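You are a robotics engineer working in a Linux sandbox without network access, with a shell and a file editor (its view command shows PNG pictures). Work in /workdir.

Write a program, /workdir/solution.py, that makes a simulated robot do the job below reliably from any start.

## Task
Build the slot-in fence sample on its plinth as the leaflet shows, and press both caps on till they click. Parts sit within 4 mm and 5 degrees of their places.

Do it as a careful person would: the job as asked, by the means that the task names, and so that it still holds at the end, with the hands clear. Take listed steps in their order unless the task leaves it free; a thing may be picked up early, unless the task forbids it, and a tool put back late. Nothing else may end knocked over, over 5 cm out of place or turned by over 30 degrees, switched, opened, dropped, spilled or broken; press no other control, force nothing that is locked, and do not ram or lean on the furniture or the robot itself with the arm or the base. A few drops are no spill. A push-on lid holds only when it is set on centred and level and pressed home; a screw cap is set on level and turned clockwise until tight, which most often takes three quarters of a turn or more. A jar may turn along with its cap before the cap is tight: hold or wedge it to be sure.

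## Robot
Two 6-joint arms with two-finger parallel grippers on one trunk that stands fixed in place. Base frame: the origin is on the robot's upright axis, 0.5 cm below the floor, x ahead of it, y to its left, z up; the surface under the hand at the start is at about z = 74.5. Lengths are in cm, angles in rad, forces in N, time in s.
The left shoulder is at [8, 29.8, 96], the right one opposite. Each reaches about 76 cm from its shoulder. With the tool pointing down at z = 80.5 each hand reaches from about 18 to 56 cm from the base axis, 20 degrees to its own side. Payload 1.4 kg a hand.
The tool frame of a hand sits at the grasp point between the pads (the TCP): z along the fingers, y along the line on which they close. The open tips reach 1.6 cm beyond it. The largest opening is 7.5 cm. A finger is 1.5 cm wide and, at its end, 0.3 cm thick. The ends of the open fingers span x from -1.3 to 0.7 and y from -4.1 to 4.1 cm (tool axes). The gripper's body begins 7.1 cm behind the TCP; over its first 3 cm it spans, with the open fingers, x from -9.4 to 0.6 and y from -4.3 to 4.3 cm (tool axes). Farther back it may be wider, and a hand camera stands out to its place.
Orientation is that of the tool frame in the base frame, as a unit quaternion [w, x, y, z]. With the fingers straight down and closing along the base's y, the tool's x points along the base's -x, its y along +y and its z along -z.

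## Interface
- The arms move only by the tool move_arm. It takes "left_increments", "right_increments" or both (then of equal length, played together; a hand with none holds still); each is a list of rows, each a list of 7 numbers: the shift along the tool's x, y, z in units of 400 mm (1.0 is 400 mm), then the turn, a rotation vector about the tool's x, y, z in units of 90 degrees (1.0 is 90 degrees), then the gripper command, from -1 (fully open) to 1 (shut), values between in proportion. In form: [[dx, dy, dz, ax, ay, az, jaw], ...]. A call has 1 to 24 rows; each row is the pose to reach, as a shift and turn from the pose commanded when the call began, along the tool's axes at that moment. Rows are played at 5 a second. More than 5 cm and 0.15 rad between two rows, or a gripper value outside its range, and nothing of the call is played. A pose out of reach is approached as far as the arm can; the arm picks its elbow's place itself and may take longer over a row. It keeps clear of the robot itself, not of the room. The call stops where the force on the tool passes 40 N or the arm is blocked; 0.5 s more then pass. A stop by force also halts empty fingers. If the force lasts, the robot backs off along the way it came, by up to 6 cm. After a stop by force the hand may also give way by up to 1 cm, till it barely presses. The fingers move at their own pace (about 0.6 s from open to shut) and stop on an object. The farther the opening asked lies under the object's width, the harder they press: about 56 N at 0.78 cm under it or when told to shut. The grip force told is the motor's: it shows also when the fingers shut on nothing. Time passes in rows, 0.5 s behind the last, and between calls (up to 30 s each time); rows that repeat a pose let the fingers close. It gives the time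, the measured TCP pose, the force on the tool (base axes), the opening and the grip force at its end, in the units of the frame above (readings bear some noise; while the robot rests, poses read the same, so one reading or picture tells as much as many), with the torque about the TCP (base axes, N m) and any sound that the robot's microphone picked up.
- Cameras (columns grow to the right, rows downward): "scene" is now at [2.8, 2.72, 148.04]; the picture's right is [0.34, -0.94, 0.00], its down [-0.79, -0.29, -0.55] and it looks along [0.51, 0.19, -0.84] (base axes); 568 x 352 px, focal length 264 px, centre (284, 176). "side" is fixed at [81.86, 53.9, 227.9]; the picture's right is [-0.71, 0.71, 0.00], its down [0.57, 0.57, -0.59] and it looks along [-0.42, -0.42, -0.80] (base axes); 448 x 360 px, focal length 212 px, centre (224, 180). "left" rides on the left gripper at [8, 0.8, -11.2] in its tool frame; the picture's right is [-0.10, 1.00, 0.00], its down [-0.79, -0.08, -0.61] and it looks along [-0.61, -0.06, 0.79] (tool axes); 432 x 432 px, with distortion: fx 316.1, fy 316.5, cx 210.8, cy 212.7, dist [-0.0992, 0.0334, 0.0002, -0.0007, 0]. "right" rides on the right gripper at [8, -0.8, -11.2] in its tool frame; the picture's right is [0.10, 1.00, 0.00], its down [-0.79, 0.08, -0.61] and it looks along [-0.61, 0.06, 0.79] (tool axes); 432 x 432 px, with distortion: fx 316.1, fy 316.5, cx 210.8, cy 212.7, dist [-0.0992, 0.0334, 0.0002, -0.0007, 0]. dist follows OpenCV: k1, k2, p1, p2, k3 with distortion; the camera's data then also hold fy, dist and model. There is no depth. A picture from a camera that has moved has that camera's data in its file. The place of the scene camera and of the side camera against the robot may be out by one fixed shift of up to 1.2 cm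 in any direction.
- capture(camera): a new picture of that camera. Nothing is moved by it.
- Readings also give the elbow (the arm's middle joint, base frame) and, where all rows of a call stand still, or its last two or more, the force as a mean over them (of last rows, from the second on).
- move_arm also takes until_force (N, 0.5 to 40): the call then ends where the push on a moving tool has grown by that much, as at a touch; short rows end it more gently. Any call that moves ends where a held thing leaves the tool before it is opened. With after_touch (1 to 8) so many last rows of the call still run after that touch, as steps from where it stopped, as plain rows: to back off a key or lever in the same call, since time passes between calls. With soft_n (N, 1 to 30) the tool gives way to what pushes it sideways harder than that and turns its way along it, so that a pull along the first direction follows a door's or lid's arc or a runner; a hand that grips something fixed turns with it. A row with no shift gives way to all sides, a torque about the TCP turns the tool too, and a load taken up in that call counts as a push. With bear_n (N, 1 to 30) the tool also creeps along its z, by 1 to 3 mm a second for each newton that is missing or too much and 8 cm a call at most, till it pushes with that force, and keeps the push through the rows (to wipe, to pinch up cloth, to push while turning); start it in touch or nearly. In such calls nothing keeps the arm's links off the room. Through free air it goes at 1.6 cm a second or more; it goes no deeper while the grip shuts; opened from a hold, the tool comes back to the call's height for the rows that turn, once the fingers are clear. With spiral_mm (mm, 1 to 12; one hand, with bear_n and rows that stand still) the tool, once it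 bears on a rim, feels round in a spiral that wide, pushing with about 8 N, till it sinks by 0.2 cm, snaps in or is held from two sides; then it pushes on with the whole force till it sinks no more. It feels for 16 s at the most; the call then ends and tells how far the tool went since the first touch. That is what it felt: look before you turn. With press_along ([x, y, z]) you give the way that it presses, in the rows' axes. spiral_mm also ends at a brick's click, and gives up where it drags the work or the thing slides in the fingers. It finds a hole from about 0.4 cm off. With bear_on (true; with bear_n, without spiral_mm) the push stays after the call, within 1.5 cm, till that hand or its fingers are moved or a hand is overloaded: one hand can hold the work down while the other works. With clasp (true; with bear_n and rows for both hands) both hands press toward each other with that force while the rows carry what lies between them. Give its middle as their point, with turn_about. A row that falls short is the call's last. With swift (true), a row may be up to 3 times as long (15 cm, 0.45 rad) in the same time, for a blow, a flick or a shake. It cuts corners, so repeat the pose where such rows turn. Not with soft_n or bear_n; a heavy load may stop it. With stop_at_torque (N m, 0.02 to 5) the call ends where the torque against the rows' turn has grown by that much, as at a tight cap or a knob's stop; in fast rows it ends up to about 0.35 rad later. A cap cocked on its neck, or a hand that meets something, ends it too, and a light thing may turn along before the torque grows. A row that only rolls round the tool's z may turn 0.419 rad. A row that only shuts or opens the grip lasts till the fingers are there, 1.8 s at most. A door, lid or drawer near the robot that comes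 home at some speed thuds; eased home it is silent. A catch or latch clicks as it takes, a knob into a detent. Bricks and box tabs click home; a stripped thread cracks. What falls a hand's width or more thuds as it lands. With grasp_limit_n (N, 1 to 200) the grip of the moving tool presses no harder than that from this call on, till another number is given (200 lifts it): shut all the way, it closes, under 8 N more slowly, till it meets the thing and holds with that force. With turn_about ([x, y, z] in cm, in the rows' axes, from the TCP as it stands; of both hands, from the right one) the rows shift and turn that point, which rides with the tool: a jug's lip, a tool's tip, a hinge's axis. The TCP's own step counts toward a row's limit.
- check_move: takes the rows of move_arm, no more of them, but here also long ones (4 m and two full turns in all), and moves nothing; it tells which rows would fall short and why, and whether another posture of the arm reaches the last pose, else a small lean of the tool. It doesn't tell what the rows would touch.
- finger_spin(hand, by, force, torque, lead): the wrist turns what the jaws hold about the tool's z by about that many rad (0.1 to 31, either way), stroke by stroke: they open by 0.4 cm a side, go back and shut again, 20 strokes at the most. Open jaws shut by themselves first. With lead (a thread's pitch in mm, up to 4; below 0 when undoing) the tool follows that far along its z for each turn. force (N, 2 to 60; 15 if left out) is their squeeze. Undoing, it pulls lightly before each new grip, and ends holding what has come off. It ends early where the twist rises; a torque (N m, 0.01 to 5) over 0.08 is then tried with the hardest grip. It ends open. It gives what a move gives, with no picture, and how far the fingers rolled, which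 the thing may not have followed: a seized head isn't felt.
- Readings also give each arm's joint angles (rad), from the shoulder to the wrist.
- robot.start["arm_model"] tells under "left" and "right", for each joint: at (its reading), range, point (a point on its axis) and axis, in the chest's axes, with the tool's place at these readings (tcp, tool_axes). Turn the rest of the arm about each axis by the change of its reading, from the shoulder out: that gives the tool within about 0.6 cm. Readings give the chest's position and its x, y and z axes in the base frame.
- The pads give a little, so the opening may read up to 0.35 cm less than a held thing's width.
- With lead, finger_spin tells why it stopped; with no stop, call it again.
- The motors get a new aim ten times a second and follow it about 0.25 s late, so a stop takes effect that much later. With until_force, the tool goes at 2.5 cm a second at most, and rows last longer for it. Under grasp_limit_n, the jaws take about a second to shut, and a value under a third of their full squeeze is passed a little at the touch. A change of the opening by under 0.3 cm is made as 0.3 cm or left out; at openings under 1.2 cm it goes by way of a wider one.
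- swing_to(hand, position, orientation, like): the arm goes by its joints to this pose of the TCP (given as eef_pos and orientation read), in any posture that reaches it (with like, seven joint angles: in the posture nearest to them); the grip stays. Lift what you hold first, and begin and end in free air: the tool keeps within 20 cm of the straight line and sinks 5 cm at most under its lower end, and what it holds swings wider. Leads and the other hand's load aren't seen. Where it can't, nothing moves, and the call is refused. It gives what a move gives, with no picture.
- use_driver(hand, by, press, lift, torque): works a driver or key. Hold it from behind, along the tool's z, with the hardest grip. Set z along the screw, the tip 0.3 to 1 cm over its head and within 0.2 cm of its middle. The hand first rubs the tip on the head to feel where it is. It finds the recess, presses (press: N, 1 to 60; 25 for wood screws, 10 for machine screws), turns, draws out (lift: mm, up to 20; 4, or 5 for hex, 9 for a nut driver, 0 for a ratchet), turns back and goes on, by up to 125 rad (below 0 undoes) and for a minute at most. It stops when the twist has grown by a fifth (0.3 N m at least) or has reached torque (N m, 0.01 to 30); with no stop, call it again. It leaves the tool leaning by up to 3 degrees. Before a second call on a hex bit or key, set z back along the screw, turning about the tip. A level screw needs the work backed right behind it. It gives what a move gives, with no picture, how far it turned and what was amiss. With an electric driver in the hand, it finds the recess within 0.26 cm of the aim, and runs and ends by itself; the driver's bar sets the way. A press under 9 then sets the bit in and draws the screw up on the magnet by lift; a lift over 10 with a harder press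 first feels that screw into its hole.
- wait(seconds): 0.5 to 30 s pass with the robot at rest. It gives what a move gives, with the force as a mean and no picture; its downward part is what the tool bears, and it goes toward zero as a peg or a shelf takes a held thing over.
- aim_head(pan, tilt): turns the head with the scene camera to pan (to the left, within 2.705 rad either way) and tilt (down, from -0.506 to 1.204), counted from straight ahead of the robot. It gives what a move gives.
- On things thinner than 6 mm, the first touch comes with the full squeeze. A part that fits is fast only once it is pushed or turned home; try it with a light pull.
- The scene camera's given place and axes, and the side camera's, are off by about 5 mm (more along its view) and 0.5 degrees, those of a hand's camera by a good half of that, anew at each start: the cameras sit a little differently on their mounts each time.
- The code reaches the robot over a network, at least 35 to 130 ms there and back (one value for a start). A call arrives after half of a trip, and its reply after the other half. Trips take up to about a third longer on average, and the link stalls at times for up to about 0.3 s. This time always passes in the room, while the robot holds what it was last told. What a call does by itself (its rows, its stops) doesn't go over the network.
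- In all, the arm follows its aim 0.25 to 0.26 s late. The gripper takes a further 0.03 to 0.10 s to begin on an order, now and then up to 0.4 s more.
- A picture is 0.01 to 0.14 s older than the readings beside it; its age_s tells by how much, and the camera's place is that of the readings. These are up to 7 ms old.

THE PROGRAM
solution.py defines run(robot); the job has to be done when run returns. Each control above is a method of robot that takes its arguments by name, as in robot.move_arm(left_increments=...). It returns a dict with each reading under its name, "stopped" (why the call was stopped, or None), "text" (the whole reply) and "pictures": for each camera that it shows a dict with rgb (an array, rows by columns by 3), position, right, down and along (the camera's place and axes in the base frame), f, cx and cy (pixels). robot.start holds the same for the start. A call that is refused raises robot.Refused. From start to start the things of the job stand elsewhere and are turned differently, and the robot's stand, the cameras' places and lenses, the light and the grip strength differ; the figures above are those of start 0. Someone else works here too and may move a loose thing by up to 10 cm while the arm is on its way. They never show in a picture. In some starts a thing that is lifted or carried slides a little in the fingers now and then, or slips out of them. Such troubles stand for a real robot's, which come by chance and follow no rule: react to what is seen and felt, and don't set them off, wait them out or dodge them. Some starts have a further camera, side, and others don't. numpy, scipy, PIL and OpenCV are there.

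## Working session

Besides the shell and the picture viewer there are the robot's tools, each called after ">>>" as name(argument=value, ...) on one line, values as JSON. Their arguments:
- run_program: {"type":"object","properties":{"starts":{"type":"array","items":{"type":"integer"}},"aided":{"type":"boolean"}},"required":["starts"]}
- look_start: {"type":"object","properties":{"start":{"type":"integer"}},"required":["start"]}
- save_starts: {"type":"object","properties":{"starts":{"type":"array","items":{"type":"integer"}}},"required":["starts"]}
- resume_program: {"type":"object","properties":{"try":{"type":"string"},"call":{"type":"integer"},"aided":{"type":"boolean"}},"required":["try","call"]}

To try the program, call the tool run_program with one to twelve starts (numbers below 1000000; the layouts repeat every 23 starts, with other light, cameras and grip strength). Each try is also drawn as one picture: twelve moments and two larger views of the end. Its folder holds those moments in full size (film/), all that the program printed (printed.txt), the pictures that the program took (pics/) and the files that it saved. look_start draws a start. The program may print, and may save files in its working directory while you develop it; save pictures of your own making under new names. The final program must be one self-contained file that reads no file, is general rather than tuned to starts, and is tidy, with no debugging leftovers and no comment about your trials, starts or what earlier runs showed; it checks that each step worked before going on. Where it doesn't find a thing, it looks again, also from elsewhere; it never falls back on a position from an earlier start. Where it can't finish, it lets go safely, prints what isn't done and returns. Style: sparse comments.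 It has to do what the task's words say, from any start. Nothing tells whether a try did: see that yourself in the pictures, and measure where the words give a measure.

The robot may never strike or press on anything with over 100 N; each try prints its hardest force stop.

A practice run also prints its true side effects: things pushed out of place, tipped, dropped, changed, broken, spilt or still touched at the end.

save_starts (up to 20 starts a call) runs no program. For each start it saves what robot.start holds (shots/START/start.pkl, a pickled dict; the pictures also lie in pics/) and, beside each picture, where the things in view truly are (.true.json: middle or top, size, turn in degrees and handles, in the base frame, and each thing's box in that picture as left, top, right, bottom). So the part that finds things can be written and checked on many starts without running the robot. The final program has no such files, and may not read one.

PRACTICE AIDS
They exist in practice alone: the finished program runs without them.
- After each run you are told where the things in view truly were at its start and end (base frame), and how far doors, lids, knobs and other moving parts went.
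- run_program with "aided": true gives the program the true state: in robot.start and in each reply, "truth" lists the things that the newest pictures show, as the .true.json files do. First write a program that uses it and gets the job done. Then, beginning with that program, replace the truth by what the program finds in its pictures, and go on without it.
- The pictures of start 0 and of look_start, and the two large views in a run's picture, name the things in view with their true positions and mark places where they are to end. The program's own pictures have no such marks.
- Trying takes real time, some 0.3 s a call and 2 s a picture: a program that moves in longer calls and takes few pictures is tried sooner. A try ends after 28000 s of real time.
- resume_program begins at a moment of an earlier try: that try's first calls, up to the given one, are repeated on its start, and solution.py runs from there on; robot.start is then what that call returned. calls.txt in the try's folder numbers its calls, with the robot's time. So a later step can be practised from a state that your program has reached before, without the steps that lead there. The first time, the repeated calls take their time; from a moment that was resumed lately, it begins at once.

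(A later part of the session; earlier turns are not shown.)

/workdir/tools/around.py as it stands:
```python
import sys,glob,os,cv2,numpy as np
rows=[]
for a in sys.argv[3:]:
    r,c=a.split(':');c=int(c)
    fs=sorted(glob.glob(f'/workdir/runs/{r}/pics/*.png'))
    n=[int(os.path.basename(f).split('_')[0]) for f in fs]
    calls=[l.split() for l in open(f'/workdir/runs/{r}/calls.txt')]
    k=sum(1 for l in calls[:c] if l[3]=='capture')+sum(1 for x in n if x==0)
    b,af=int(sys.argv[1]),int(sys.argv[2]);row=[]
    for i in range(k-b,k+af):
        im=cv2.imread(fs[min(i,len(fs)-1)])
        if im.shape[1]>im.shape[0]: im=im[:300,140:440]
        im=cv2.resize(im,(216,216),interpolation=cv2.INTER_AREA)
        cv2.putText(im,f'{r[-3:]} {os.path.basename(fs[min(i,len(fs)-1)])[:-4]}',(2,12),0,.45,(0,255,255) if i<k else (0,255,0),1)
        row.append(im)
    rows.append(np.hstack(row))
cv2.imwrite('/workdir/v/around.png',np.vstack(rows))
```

>>> run_program(starts=[235,236,237,238,239,240,241,242,243,244,245])

```text
start 235: the program ran to its end; ended at 1154 s after 523 calls; force stops 0; side effects: none; picture: runs/049_start235/film.png
truly, at the start (base frame, cm): fence plinth middle [56.5, 16.0, 77.5], turned -93.0 degrees; grooved post middle [61.6, 46.2, 86.2], turned -97.0 degrees; grooved post middle [63.1, -7.2, 86.2], turned -51.0 degrees; fence rail middle [44.2, 48.2, 75.7], turned -96.0 degrees; larch slat middle [44.8, -5.8, 76.3], turned -83.0 degrees; larch slat middle [31.5, 33.6, 76.3], turned -74.0 degrees; larch slat middle [56.9, -17.5, 76.3], turned -83.0 degrees; teal slat middle [49.8, 51.7, 76.3], turned -82.0 degrees; larch slat middle [55.1, 50.6, 76.3], turned -81.0 degrees; fence rail middle [50.4, -16.6, 75.7],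 turned -80.0 degrees; pyramid cap middle [41.5, 26.0, 75.9], turned -64.0 degrees; pyramid cap middle [40.1, 17.0, 75.9], turned -105.0 degrees
truly, at the end (base frame, cm): fence plinth middle [56.5, 16.0, 77.5], turned -93.0 degrees; grooved post middle [57.1, 27.1, 88.9], turned -93.0 degrees; grooved post middle [55.9, 4.9, 88.9], turned -93.0 degrees; fence rail middle [56.5, 16.0, 98.4], turned 87.0 degrees; larch slat middle [56.5, 15.9, 83.8], turned -93.0 degrees; larch slat middle [56.5, 15.9, 86.9], turned -93.0 degrees; larch slat middle [56.5, 16.0, 89.9], turned -93.0 degrees; teal slat middle [56.5, 16.0, 92.9], turned 87.0 degrees; larch slat middle [56.5, 16.0, 95.9], turned 87.0 degrees; fence rail middle [56.5, 15.9, 81.4], turned -93.0 degrees; pyramid cap middle [57.1, 27.1, 100.7], turned -93.0 degrees; pyramid cap middle [55.9, 4.9, 100.7], turned -93.0 degrees
The fence is built and both caps have clicked.

start 236: the program ran to its end; ended at 1141 s after 525 calls; force stops 0; side effects: none; picture: runs/049_start236/film.png
truly, at the start (base frame, cm): fence plinth middle [59.6, 4.0, 77.0], turned -97.0 degrees; grooved post middle [69.4, 34.1, 86.3], turned -124.0 degrees; grooved post middle [57.7, -25.9, 86.3], turned -94.0 degrees; fence rail middle [51.4, 34.7, 75.0], turned -97.0 degrees; larch slat middle [45.0, -16.0, 75.6], turned -96.0 degrees; larch slat middle [34.7, 29.5, 75.6], turned -96.0 degrees; larch slat middle [50.9, -29.4, 75.6], turned -98.0 degrees; teal slat middle [58.2, 35.5, 75.6], turned -97.0 degrees; larch slat middle [62.3, 35.7, 75.6], turned -95.0 degrees; fence rail middle [36.4, -23.6, 75.0], turned -93.0 degrees; pyramid cap middle [45.2, 8.4, 75.2], turned -78.0 degrees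; pyramid cap middle [39.9, 0.0, 75.2], turned -103.0 degrees
truly, at the end (base frame, cm): fence plinth middle [59.6, 4.0, 77.0], turned -97.0 degrees; grooved post middle [60.9, 15.8, 89.2], turned -96.0 degrees; grooved post middle [58.2, -7.9, 89.2], turned -96.0 degrees; fence rail middle [59.5, 3.8, 99.3], turned 84.0 degrees; larch slat middle [59.5, 4.0, 87.0], turned -97.0 degrees; larch slat middle [59.5, 3.8, 83.7], turned -96.0 degrees; larch slat middle [59.5, 3.8, 90.2], turned 84.0 degrees; teal slat middle [59.5, 3.8, 93.4], turned -96.0 degrees; larch slat middle [59.5, 3.8, 96.7], turned -96.0 degrees; fence rail middle [59.5, 4.0, 81.1], turned -97.0 degrees; pyramid cap middle [60.9, 15.8, 101.8], turned -97.0 degrees; pyramid cap middle [58.2, -7.9, 101.8], turned -96.0 degrees
The fence is built and both caps have clicked.

start 237: the program ran to its end; ended at 1293 s after 557 calls; force stops 0; side effects: none; picture: runs/049_start237/film.png
truly, at the start (base frame, cm): fence plinth middle [56.9, 14.3, 75.9], turned -74.0 degrees; grooved post middle [61.8, 42.2, 84.1], turned -93.0 degrees; grooved post middle [66.9, -15.3, 84.1], turned -93.0 degrees; fence rail middle [43.6, 49.6, 74.2], turned -77.0 degrees; larch slat middle [35.4, -7.5, 74.7], turned -84.0 degrees; larch slat middle [33.6, 32.8, 74.7], turned -111.0 degrees; larch slat middle [43.1, -5.4, 74.7], turned -102.0 degrees; teal slat middle [51.6, 47.4, 74.7], turned -80.0 degrees; larch slat middle [56.4, 45.6, 74.7], turned -81.0 degrees; fence rail middle [53.3, -19.0, 74.2], turned -81.0 degrees; pyramid cap middle [38.2, 14.2, 74.4], turned -104.0 degrees; pyramid cap middle [44.5, 8.1, 74.4], turned -79.0 degrees
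truly, at the end (base frame, cm): fence plinth middle [56.9, 14.3, 75.9], turned -74.0 degrees; grooved post middle [54.1, 24.3, 86.6], turned -74.0 degrees; grooved post middle [59.8, 4.3, 86.6], turned -74.0 degrees; fence rail middle [57.0, 14.2, 95.4], turned 106.0 degrees; larch slat middle [56.9, 14.2, 81.8], turned -74.0 degrees; larch slat middle [56.9, 14.2, 87.5], turned 106.0 degrees; larch slat middle [57.0, 14.2, 84.7], turned -74.0 degrees; teal slat middle [57.0, 14.2, 90.3], turned -74.0 degrees; larch slat middle [57.0, 14.2, 93.2], turned -74.0 degrees; fence rail middle [56.9, 14.2, 79.6], turned 106.0 degrees; pyramid cap middle [54.1, 24.3, 97.6], turned -74.0 degrees; pyramid cap middle [59.8, 4.3, 97.6], turned -164.0 degrees
Not done yet: the larch did not go in.
Not done yet: the larch is not where it was.
The fence is built and both caps have clicked.

start 238: the program ran to its end; ended at 1436 s after 642 calls; force stops 0; side effects: none; picture: runs/049_start238/film.png
truly, at the start (base frame, cm): fence plinth middle [60.7, 3.3, 76.6], turned -96.0 degrees; grooved post middle [70.2, 34.4, 84.9], turned -117.0 degrees; grooved post middle [67.9, -24.2, 84.9], turned -87.0 degrees; fence rail middle [50.6, 29.8, 74.8], turned -97.0 degrees; larch slat middle [37.8, -15.7, 75.4], turned -96.0 degrees; larch slat middle [38.9, 28.0, 75.4], turned -70.0 degrees; larch slat middle [52.4, -28.2, 75.4], turned -86.0 degrees; teal slat middle [56.3, 39.3, 75.4], turned -85.0 degrees; larch slat middle [61.4, 34.4, 75.4], turned -91.0 degrees; fence rail middle [47.8, -22.8, 74.8], turned -94.0 degrees; pyramid cap middle [44.5, 12.8, 75.0], turned -115.0 degrees; pyramid cap middle [43.0, 3.4, 75.0], turned -87.0 degrees
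truly, at the end (base frame, cm): fence plinth middle [60.7, 3.3, 76.6], turned -96.0 degrees; grooved post middle [61.7, 13.8, 87.5], turned -96.0 degrees; grooved post middle [59.6, -7.3, 87.5], turned -95.0 degrees; fence rail middle [60.7, 3.2, 96.5], turned -96.0 degrees; larch slat middle [60.7, 3.3, 82.6], turned -96.0 degrees; larch slat middle [60.7, 3.2, 85.5], turned -96.0 degrees; larch slat middle [60.7, 3.3, 88.4], turned -95.0 degrees; teal slat middle [60.7, 3.2, 91.3], turned 84.0 degrees; larch slat middle [60.7, 3.2, 94.2], turned -96.0 degrees; fence rail middle [60.7, 3.4, 80.3], turned 84.0 degrees; pyramid cap middle [61.7, 13.8, 98.8], turned -96.0 degrees; pyramid cap middle [59.6, -7.3, 98.8], turned -95.0 degrees
Not done yet: the post has caught on something.
Not done yet: the post did not go in.
Not done yet: the rail is not where it was.
Not done yet: the rail lay badly in the hand.
Not done yet: the larch did not go in.
Not done yet: the larch has shifted in the fingers.
Not done yet: the larch lay badly in the hand.
The fence is built and both caps have clicked.

start 239: the program ran to its end; ended at 1332 s after 588 calls; force stops 0; side effects: none; picture: runs/049_start239/film.png
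truly, at the start (base frame, cm): fence plinth middle [55.8, 8.1, 75.8], turned -93.0 degrees; grooved post middle [68.4, 31.7, 84.7], turned -111.0 degrees; grooved post middle [61.6, -21.2, 84.7], turned -121.0 degrees; fence rail middle [50.3, 38.0, 73.9], turned -96.0 degrees; larch slat middle [31.5, -19.1, 74.6], turned -94.0 degrees; larch slat middle [36.0, 34.4, 74.6], turned -91.0 degrees; larch slat middle [53.0, -25.1, 74.6], turned -92.0 degrees; teal slat middle [56.0, 40.8, 74.6], turned -98.0 degrees; larch slat middle [62.5, 38.6, 74.6], turned -96.0 degrees; fence rail middle [47.0, -26.4, 73.9], turned -102.0 degrees; pyramid cap middle [43.4, 19.7, 74.2], turned -99.0 degrees; pyramid cap middle [43.5, -2.2, 74.2], turned -90.0 degrees
truly, at the end (base frame, cm): fence plinth middle [55.9, 8.1, 75.8], turned -93.0 degrees; grooved post middle [56.4, 19.4, 87.5], turned -93.0 degrees; grooved post middle [55.3, -3.3, 87.5], turned -92.0 degrees; fence rail middle [55.9, 8.0, 97.1], turned 87.0 degrees; larch slat middle [55.9, 7.9, 82.3], turned -92.0 degrees; larch slat middle [55.9, 8.0, 85.3], turned -92.0 degrees; larch slat middle [55.9, 7.9, 88.4], turned 88.0 degrees; teal slat middle [55.9, 7.9, 91.5], turned -92.0 degrees; larch slat middle [55.9, 8.0, 94.6], turned -93.0 degrees; fence rail middle [55.9, 8.0, 79.8], turned -92.0 degrees; pyramid cap middle [56.4, 19.4, 99.4], turned -93.0 degrees; pyramid cap middle [55.3, -3.3, 99.4], turned 178.0 degrees
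Not done yet: the post did not go in.
Not done yet: the larch did not go in.
The fence is built and both caps have clicked.

start 240: the program ran to its end; ended at 1469 s after 635 calls; force stops 1, the hardest at 40 N; side effects: none; picture: runs/049_start240/film.png
truly, at the start (base frame, cm): fence plinth middle [52.5, 21.3, 76.3], turned -79.0 degrees; grooved post middle [61.6, 50.0, 85.5], turned -49.0 degrees; grooved post middle [62.4, -0.2, 85.5], turned -39.0 degrees; fence rail middle [37.9, 54.8, 74.4], turned -97.0 degrees; larch slat middle [36.4, -5.5, 75.0], turned -92.0 degrees; larch slat middle [26.3, 47.4, 75.0], turned -71.0 degrees; larch slat middle [57.6, -12.2, 75.0], turned -67.0 degrees; teal slat middle [52.4, 56.7, 75.0], turned -79.0 degrees; larch slat middle [47.6, 55.5, 75.0], turned -78.0 degrees; fence rail middle [51.5, -10.6, 74.4], turned -76.0 degrees; pyramid cap middle [36.0, 25.1, 74.6], turned -107.0 degrees; pyramid cap middle [37.8, 14.6, 74.6], turned -80.0 degrees
truly, at the end (base frame, cm): fence plinth middle [52.5, 21.3, 76.3], turned -79.0 degrees; grooved post middle [50.4, 32.8, 88.3], turned -80.0 degrees; grooved post middle [54.7, 9.8, 88.3], turned -79.0 degrees; fence rail middle [52.5, 21.4, 98.2], turned 101.0 degrees; larch slat middle [52.5, 21.3, 82.9], turned -79.0 degrees; larch slat middle [52.5, 21.4, 86.1], turned -79.0 degrees; larch slat middle [52.5, 21.3, 89.3], turned -79.0 degrees; teal slat middle [52.5, 21.3, 92.5], turned -79.0 degrees; larch slat middle [52.5, 21.4, 95.7], turned -79.0 degrees; fence rail middle [52.5, 21.3, 80.4], turned -79.0 degrees; pyramid cap middle [50.4, 32.8, 100.7], turned -170.0 degrees; pyramid cap middle [54.7, 9.8, 100.7], turned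 -79.0 degrees
Not done yet: the larch is not where it was.
Not done yet: the teal did not go in.
Not done yet: the rail did not go in.
Not done yet: the rail did not go in.
Not done yet: stopped in row 6 (right hand): the force on the tool passed its limit at 40 N (the readings are from after the stop); the commanded pose is now the measured one.
The fence is built and both caps have clicked.

start 241: the program ran to its end; ended at 1102 s after 506 calls; force stops 0; side effects: none; picture: runs/049_start241/film.png
truly, at the start (base frame, cm): fence plinth middle [56.1, 16.1, 76.8], turned -82.0 degrees; grooved post middle [64.6, 39.2, 85.8], turned -64.0 degrees; grooved post middle [67.9, -9.5, 85.8], turned -46.0 degrees; fence rail middle [43.7, 48.2, 74.9], turned -82.0 degrees; larch slat middle [45.5, -7.0, 75.5], turned -97.0 degrees; larch slat middle [34.6, 35.0, 75.5], turned -106.0 degrees; larch slat middle [57.8, -18.1, 75.5], turned -80.0 degrees; teal slat middle [50.1, 50.3, 75.5], turned -91.0 degrees; larch slat middle [56.7, 50.1, 75.5], turned -80.0 degrees; fence rail middle [53.7, -19.0, 74.9], turned -84.0 degrees; pyramid cap middle [39.7, 18.8, 75.1], turned -106.0 degrees; pyramid cap middle [43.9, 8.1, 75.1], turned -69.0 degrees
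truly, at the end (base frame, cm): fence plinth middle [56.1, 16.1, 76.8], turned -82.0 degrees; grooved post middle [54.5, 27.5, 88.6], turned -81.0 degrees; grooved post middle [57.8, 4.7, 88.6], turned -82.0 degrees; fence rail middle [56.1, 16.2, 98.4], turned 98.0 degrees; larch slat middle [56.2, 16.0, 83.3], turned -82.0 degrees; larch slat middle [56.1, 16.1, 86.5], turned 98.0 degrees; larch slat middle [56.1, 16.1, 89.6], turned -82.0 degrees; teal slat middle [56.1, 16.1, 92.8], turned 98.0 degrees; larch slat middle [56.1, 16.2, 95.9], turned 98.0 degrees; fence rail middle [56.1, 16.0, 80.8], turned -82.0 degrees; pyramid cap middle [54.5, 27.5, 100.8], turned -81.0 degrees; pyramid cap middle [57.8, 4.7, 100.8], turned -82.0 degrees
The fence is built and both caps have clicked.

start 242: the program ran to its end; ended at 1144 s after 526 calls; force stops 0; side effects: none; picture: runs/049_start242/film.png
truly, at the start (base frame, cm): fence plinth middle [56.0, 20.3, 75.9], turned -80.0 degrees; grooved post middle [56.2, 54.8, 84.0], turned -78.0 degrees; grooved post middle [67.0, -2.8, 84.0], turned -46.0 degrees; fence rail middle [38.0, 48.5, 74.2], turned -78.0 degrees; larch slat middle [51.5, -14.8, 74.7], turned -90.0 degrees; larch slat middle [32.5, 37.5, 74.7], turned -97.0 degrees; larch slat middle [60.8, -11.9, 74.7], turned -93.0 degrees; teal slat middle [40.6, 56.0, 74.7], turned -78.0 degrees; larch slat middle [49.2, 47.7, 74.7], turned -80.0 degrees; fence rail middle [38.6, -3.2, 74.2], turned -69.0 degrees; pyramid cap middle [39.4, 21.1, 74.3], turned -75.0 degrees; pyramid cap middle [43.9, 12.1, 74.3], turned -58.0 degrees; fence sample leaflet middle [72.5, 29.1, 86.1], turned -76.0 degrees
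truly, at the end (base frame, cm): fence plinth middle [56.0, 20.3, 75.9], turned -80.0 degrees; grooved post middle [54.3, 30.5, 86.5], turned -80.0 degrees; grooved post middle [57.7, 10.1, 86.5], turned -80.0 degrees; fence rail middle [56.0, 20.4, 95.2], turned 100.0 degrees; larch slat middle [56.0, 20.3, 84.6], turned -80.0 degrees; larch slat middle [56.0, 20.2, 81.7], turned 100.0 degrees; larch slat middle [56.0, 20.3, 87.4], turned 100.0 degrees; teal slat middle [56.0, 20.3, 90.2], turned 100.0 degrees; larch slat middle [56.0, 20.4, 93.0], turned -80.0 degrees; fence rail middle [56.0, 20.2, 79.5], turned -80.0 degrees; pyramid cap middle [54.3, 30.5, 97.4], turned -80.0 degrees; pyramid cap middle [57.7, 10.1, 97.4], turned -80.0 degrees
The fence is built and both caps have clicked.

start 243: the program ran to its end; ended at 1517 s after 673 calls; force stops 0; side effects: none; picture: runs/049_start243/film.png
truly, at the start (base frame, cm): fence plinth middle [56.9, 3.0, 75.7], turned -99.0 degrees; grooved post middle [73.4, 28.1, 84.0], turned -82.0 degrees; grooved post middle [58.3, -19.1, 84.0], turned -66.0 degrees; fence rail middle [53.2, 38.4, 73.9], turned -105.0 degrees; larch slat middle [30.8, -12.7, 74.5], turned -104.0 degrees; larch slat middle [41.8, 32.4, 74.5], turned -80.0 degrees; larch slat middle [52.8, -32.5, 74.5], turned -101.0 degrees; teal slat middle [58.4, 34.2, 74.5], turned -100.0 degrees; larch slat middle [65.5, 33.0, 74.5], turned -97.0 degrees; fence rail middle [36.7, -11.5, 73.9], turned -93.0 degrees; pyramid cap middle [45.4, 5.6, 74.1], turned -105.0 degrees; pyramid cap middle [43.5, -2.0, 74.1], turned -97.0 degrees
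truly, at the end (base frame, cm): fence plinth middle [56.9, 3.0, 75.7], turned -99.0 degrees; grooved post middle [58.6, 13.4, 86.6], turned -100.0 degrees; grooved post middle [55.2, -7.5, 86.6], turned -99.0 degrees; fence rail middle [56.8, 2.9, 95.6], turned 81.0 degrees; larch slat middle [56.8, 2.9, 81.7], turned -99.0 degrees; larch slat middle [56.9, 2.9, 84.6], turned 81.0 degrees; larch slat middle [56.9, 2.9, 87.5], turned -99.0 degrees; teal slat middle [56.9, 2.9, 90.4], turned -99.0 degrees; larch slat middle [56.9, 3.0, 93.3], turned 81.0 degrees; fence rail middle [56.9, 3.0, 79.4], turned 81.0 degrees; pyramid cap middle [58.6, 13.4, 97.9], turned -99.0 degrees; pyramid cap middle [55.2, -7.5, 97.9], turned -98.0 degrees
Not done yet: one end of the rail has missed its groove.
Not done yet: the rail has shifted in the fingers.
Not done yet: one end of the larch has missed its groove.
Not done yet: one end of the larch has missed its groove.
The fence is built and both caps have clicked.

start 244: the program ran to its end; ended at 1180 s after 542 calls; force stops 0; side effects: none; picture: runs/049_start244/film.png
truly, at the start (base frame, cm): fence plinth middle [57.9, 13.3, 77.2], turned -82.0 degrees; grooved post middle [66.5, 39.1, 86.0], turned -109.0 degrees; grooved post middle [62.9, -12.1, 86.0], turned -59.0 degrees; fence rail middle [45.4, 45.4, 75.2], turned -89.0 degrees; larch slat middle [38.0, -13.8, 75.9], turned -119.0 degrees; larch slat middle [38.2, 40.9, 75.9], turned -98.0 degrees; larch slat middle [54.6, -18.5, 75.9], turned -93.0 degrees; teal slat middle [53.1, 45.4, 75.9], turned -84.0 degrees; larch slat middle [59.0, 47.4, 75.9], turned -99.0 degrees; fence rail middle [49.3, -21.1, 75.2], turned -88.0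 degrees; pyramid cap middle [45.8, 17.4, 75.5], turned -89.0 degrees; pyramid cap middle [43.1, 3.9, 75.5], turned -104.0 degrees
truly, at the end (base frame, cm): fence plinth middle [57.9, 13.3, 77.2], turned -82.0 degrees; grooved post middle [56.3, 24.5, 88.8], turned -82.0 degrees; grooved post middle [59.6, 2.0, 88.8], turned -82.0 degrees; fence rail middle [58.0, 13.2, 98.5], turned 98.0 degrees; larch slat middle [57.9, 13.1, 83.6], turned -82.0 degrees; larch slat middle [57.9, 13.2, 86.7], turned -82.0 degrees; larch slat middle [57.9, 13.3, 89.8], turned -82.0 degrees; teal slat middle [58.0, 13.2, 92.9], turned 98.0 degrees; larch slat middle [58.0, 13.2, 96.0], turned 98.0 degrees; fence rail middle [57.9, 13.4, 81.1], turned -82.0 degrees; pyramid cap middle [56.3, 24.5, 100.9], turned -82.0 degrees; pyramid cap middle [59.6, 2.0, 100.9], turned 8.0 degrees
The fence is built and both caps have clicked.

start 245: the program ran to its end; ended at 1137 s after 515 calls; force stops 0; side effects: none; picture: runs/049_start245/film.png
truly, at the start (base frame, cm): fence plinth middle [54.0, 14.6, 76.4], turned -81.0 degrees; grooved post middle [62.7, 39.9, 84.4], turned -80.0 degrees; grooved post middle [61.9, -13.2, 84.4], turned -70.0 degrees; fence rail middle [33.2, 35.5, 74.7], turned -97.0 degrees; larch slat middle [37.6, -14.2, 75.3], turned -110.0 degrees; larch slat middle [40.6, 50.9, 75.3], turned -72.0 degrees; larch slat middle [55.9, -15.9, 75.3], turned -75.0 degrees; teal slat middle [49.6, 46.8, 75.3], turned -87.0 degrees; larch slat middle [55.3, 46.4, 75.3], turned -71.0 degrees; fence rail middle [48.8, -15.8, 74.7], turned -82.0 degrees; pyramid cap middle [39.8, 15.6, 74.9], turned -77.0 degrees; pyramid cap middle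 [43.7, 6.1, 74.9], turned -83.0 degrees
truly, at the end (base frame, cm): fence plinth middle [54.0, 14.6, 76.4], turned -81.0 degrees; grooved post middle [52.3, 24.8, 86.9], turned -81.0 degrees; grooved post middle [55.6, 4.5, 86.9], turned -81.0 degrees; fence rail middle [53.9, 14.5, 80.0], turned 99.0 degrees; larch slat middle [54.0, 14.6, 82.2], turned -81.0 degrees; larch slat middle [54.0, 14.6, 87.8], turned -81.0 degrees; larch slat middle [54.0, 14.6, 85.0], turned -81.0 degrees; teal slat middle [54.0, 14.7, 90.6], turned -81.0 degrees; larch slat middle [54.0, 14.7, 93.4], turned -81.0 degrees; fence rail middle [53.9, 14.7, 95.6], turned -81.0 degrees; pyramid cap middle [52.3, 24.8, 97.8], turned 8.0 degrees; pyramid cap middle [55.6, 4.5, 97.8], turned -80.0 degrees
The fence is built and both caps have clicked.
```

```bash
cd /workdir && md5sum solution.py runs/048_start223/solution.py runs/049_start245/solution.py; n=$(grep -n wait runs/049_start240/calls.txt | tail -1 | cut -d: -f1); echo $n; sed -n "$((n-14)),$((n+8))p" runs/049_start240/calls.txt | awk '{printf "%s:%s:%s ",$1,$2,substr($4,1,1)}'; python tools/around.py 3 3 049_start240:$n 048_start223:558 048_start224:508 048_start228:479 048_start228:498
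```

```text
964c28fe5a53ce18c1037e673658deee  solution.py
964c28fe5a53ce18c1037e673658deee  runs/048_start223/solution.py
964c28fe5a53ce18c1037e673658deee  runs/049_start245/solution.py
516
502:1136.0:m 503:1141.4:m 504:1144.0:m 505:1144.1:c 506:1146.4:w 507:1152.0:m 508:1152.0:c 509:1157.9:m 510:1162.1:m 511:1166.3:m 512:1170.5:m 513:1170.6:c 514:1179.1:m 515:1181.0:m 516:1183.1:w 517:1183.9:s 518:1184.7:s 519:1190.3:m 520:1190.4:c 521:1199.0:m 522:1202.6:m 523:1202.7:c 524:1210.7:m 
```

View /workdir/v/around.png

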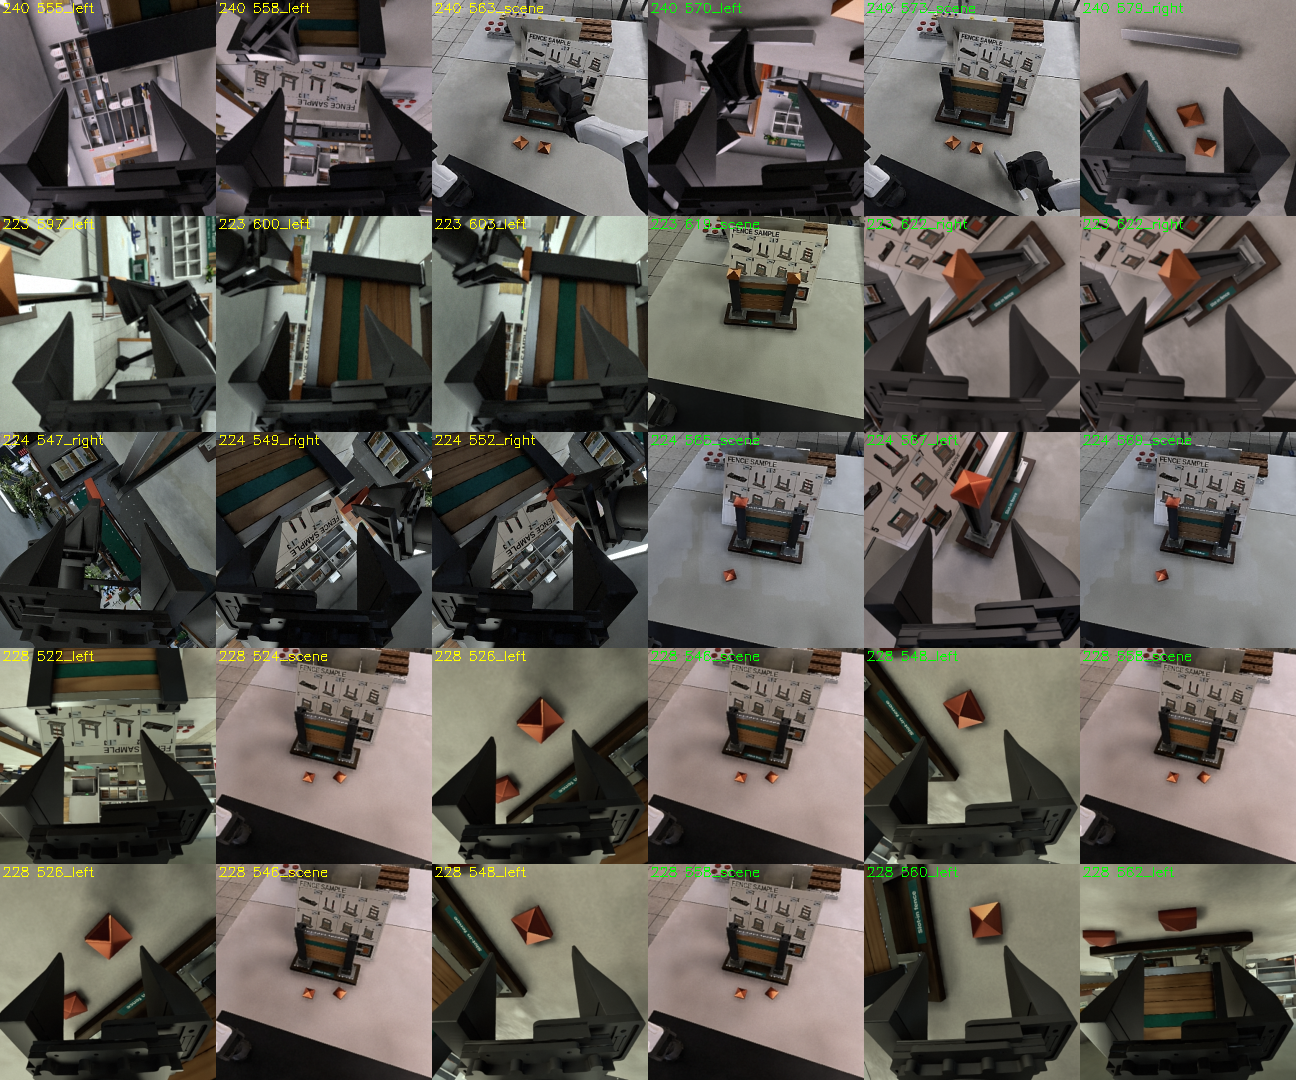

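View /workdir/runs/049_start240/film.png

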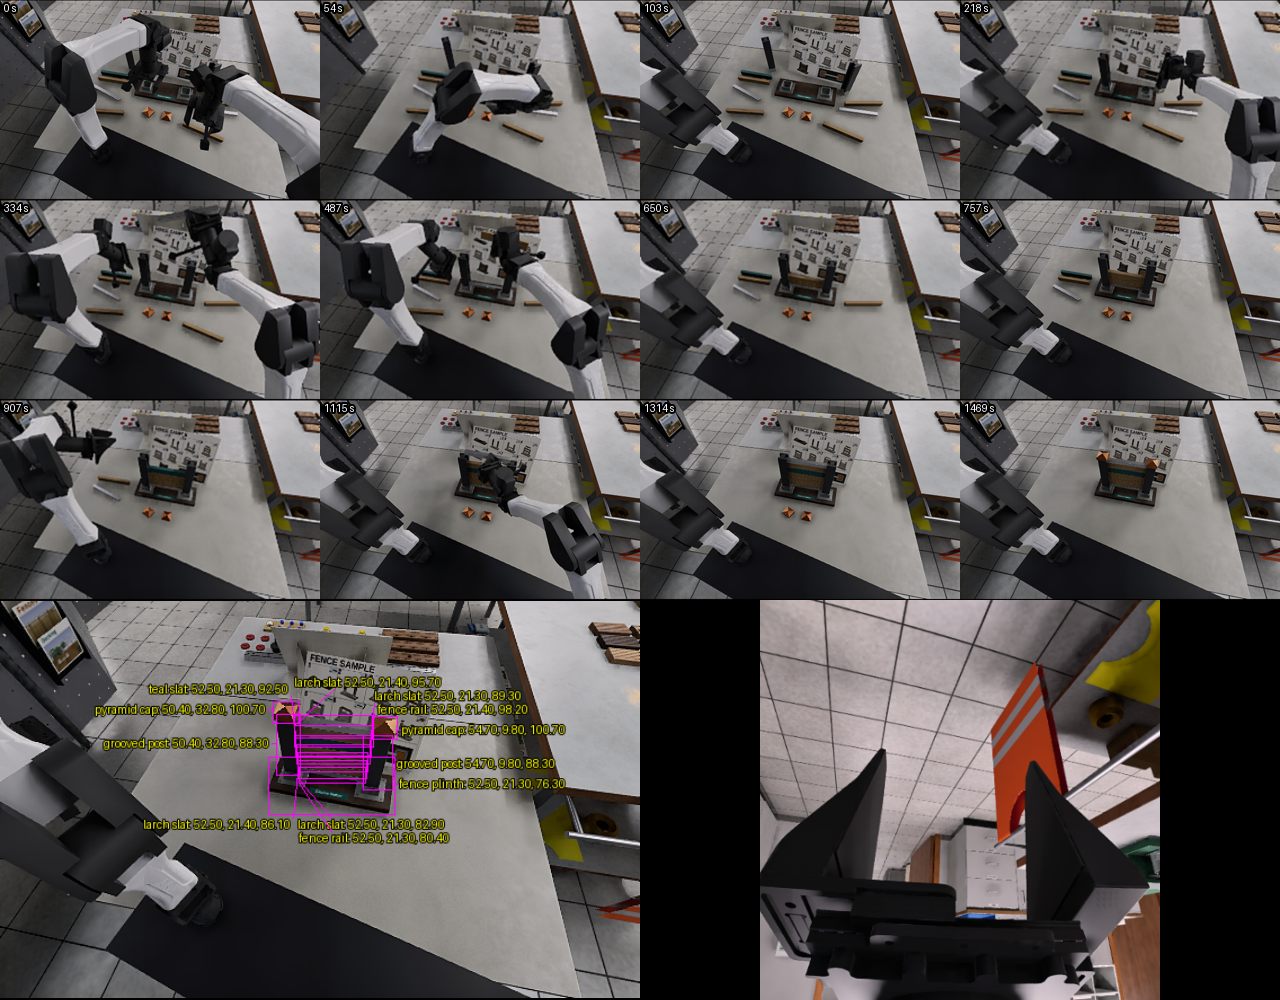

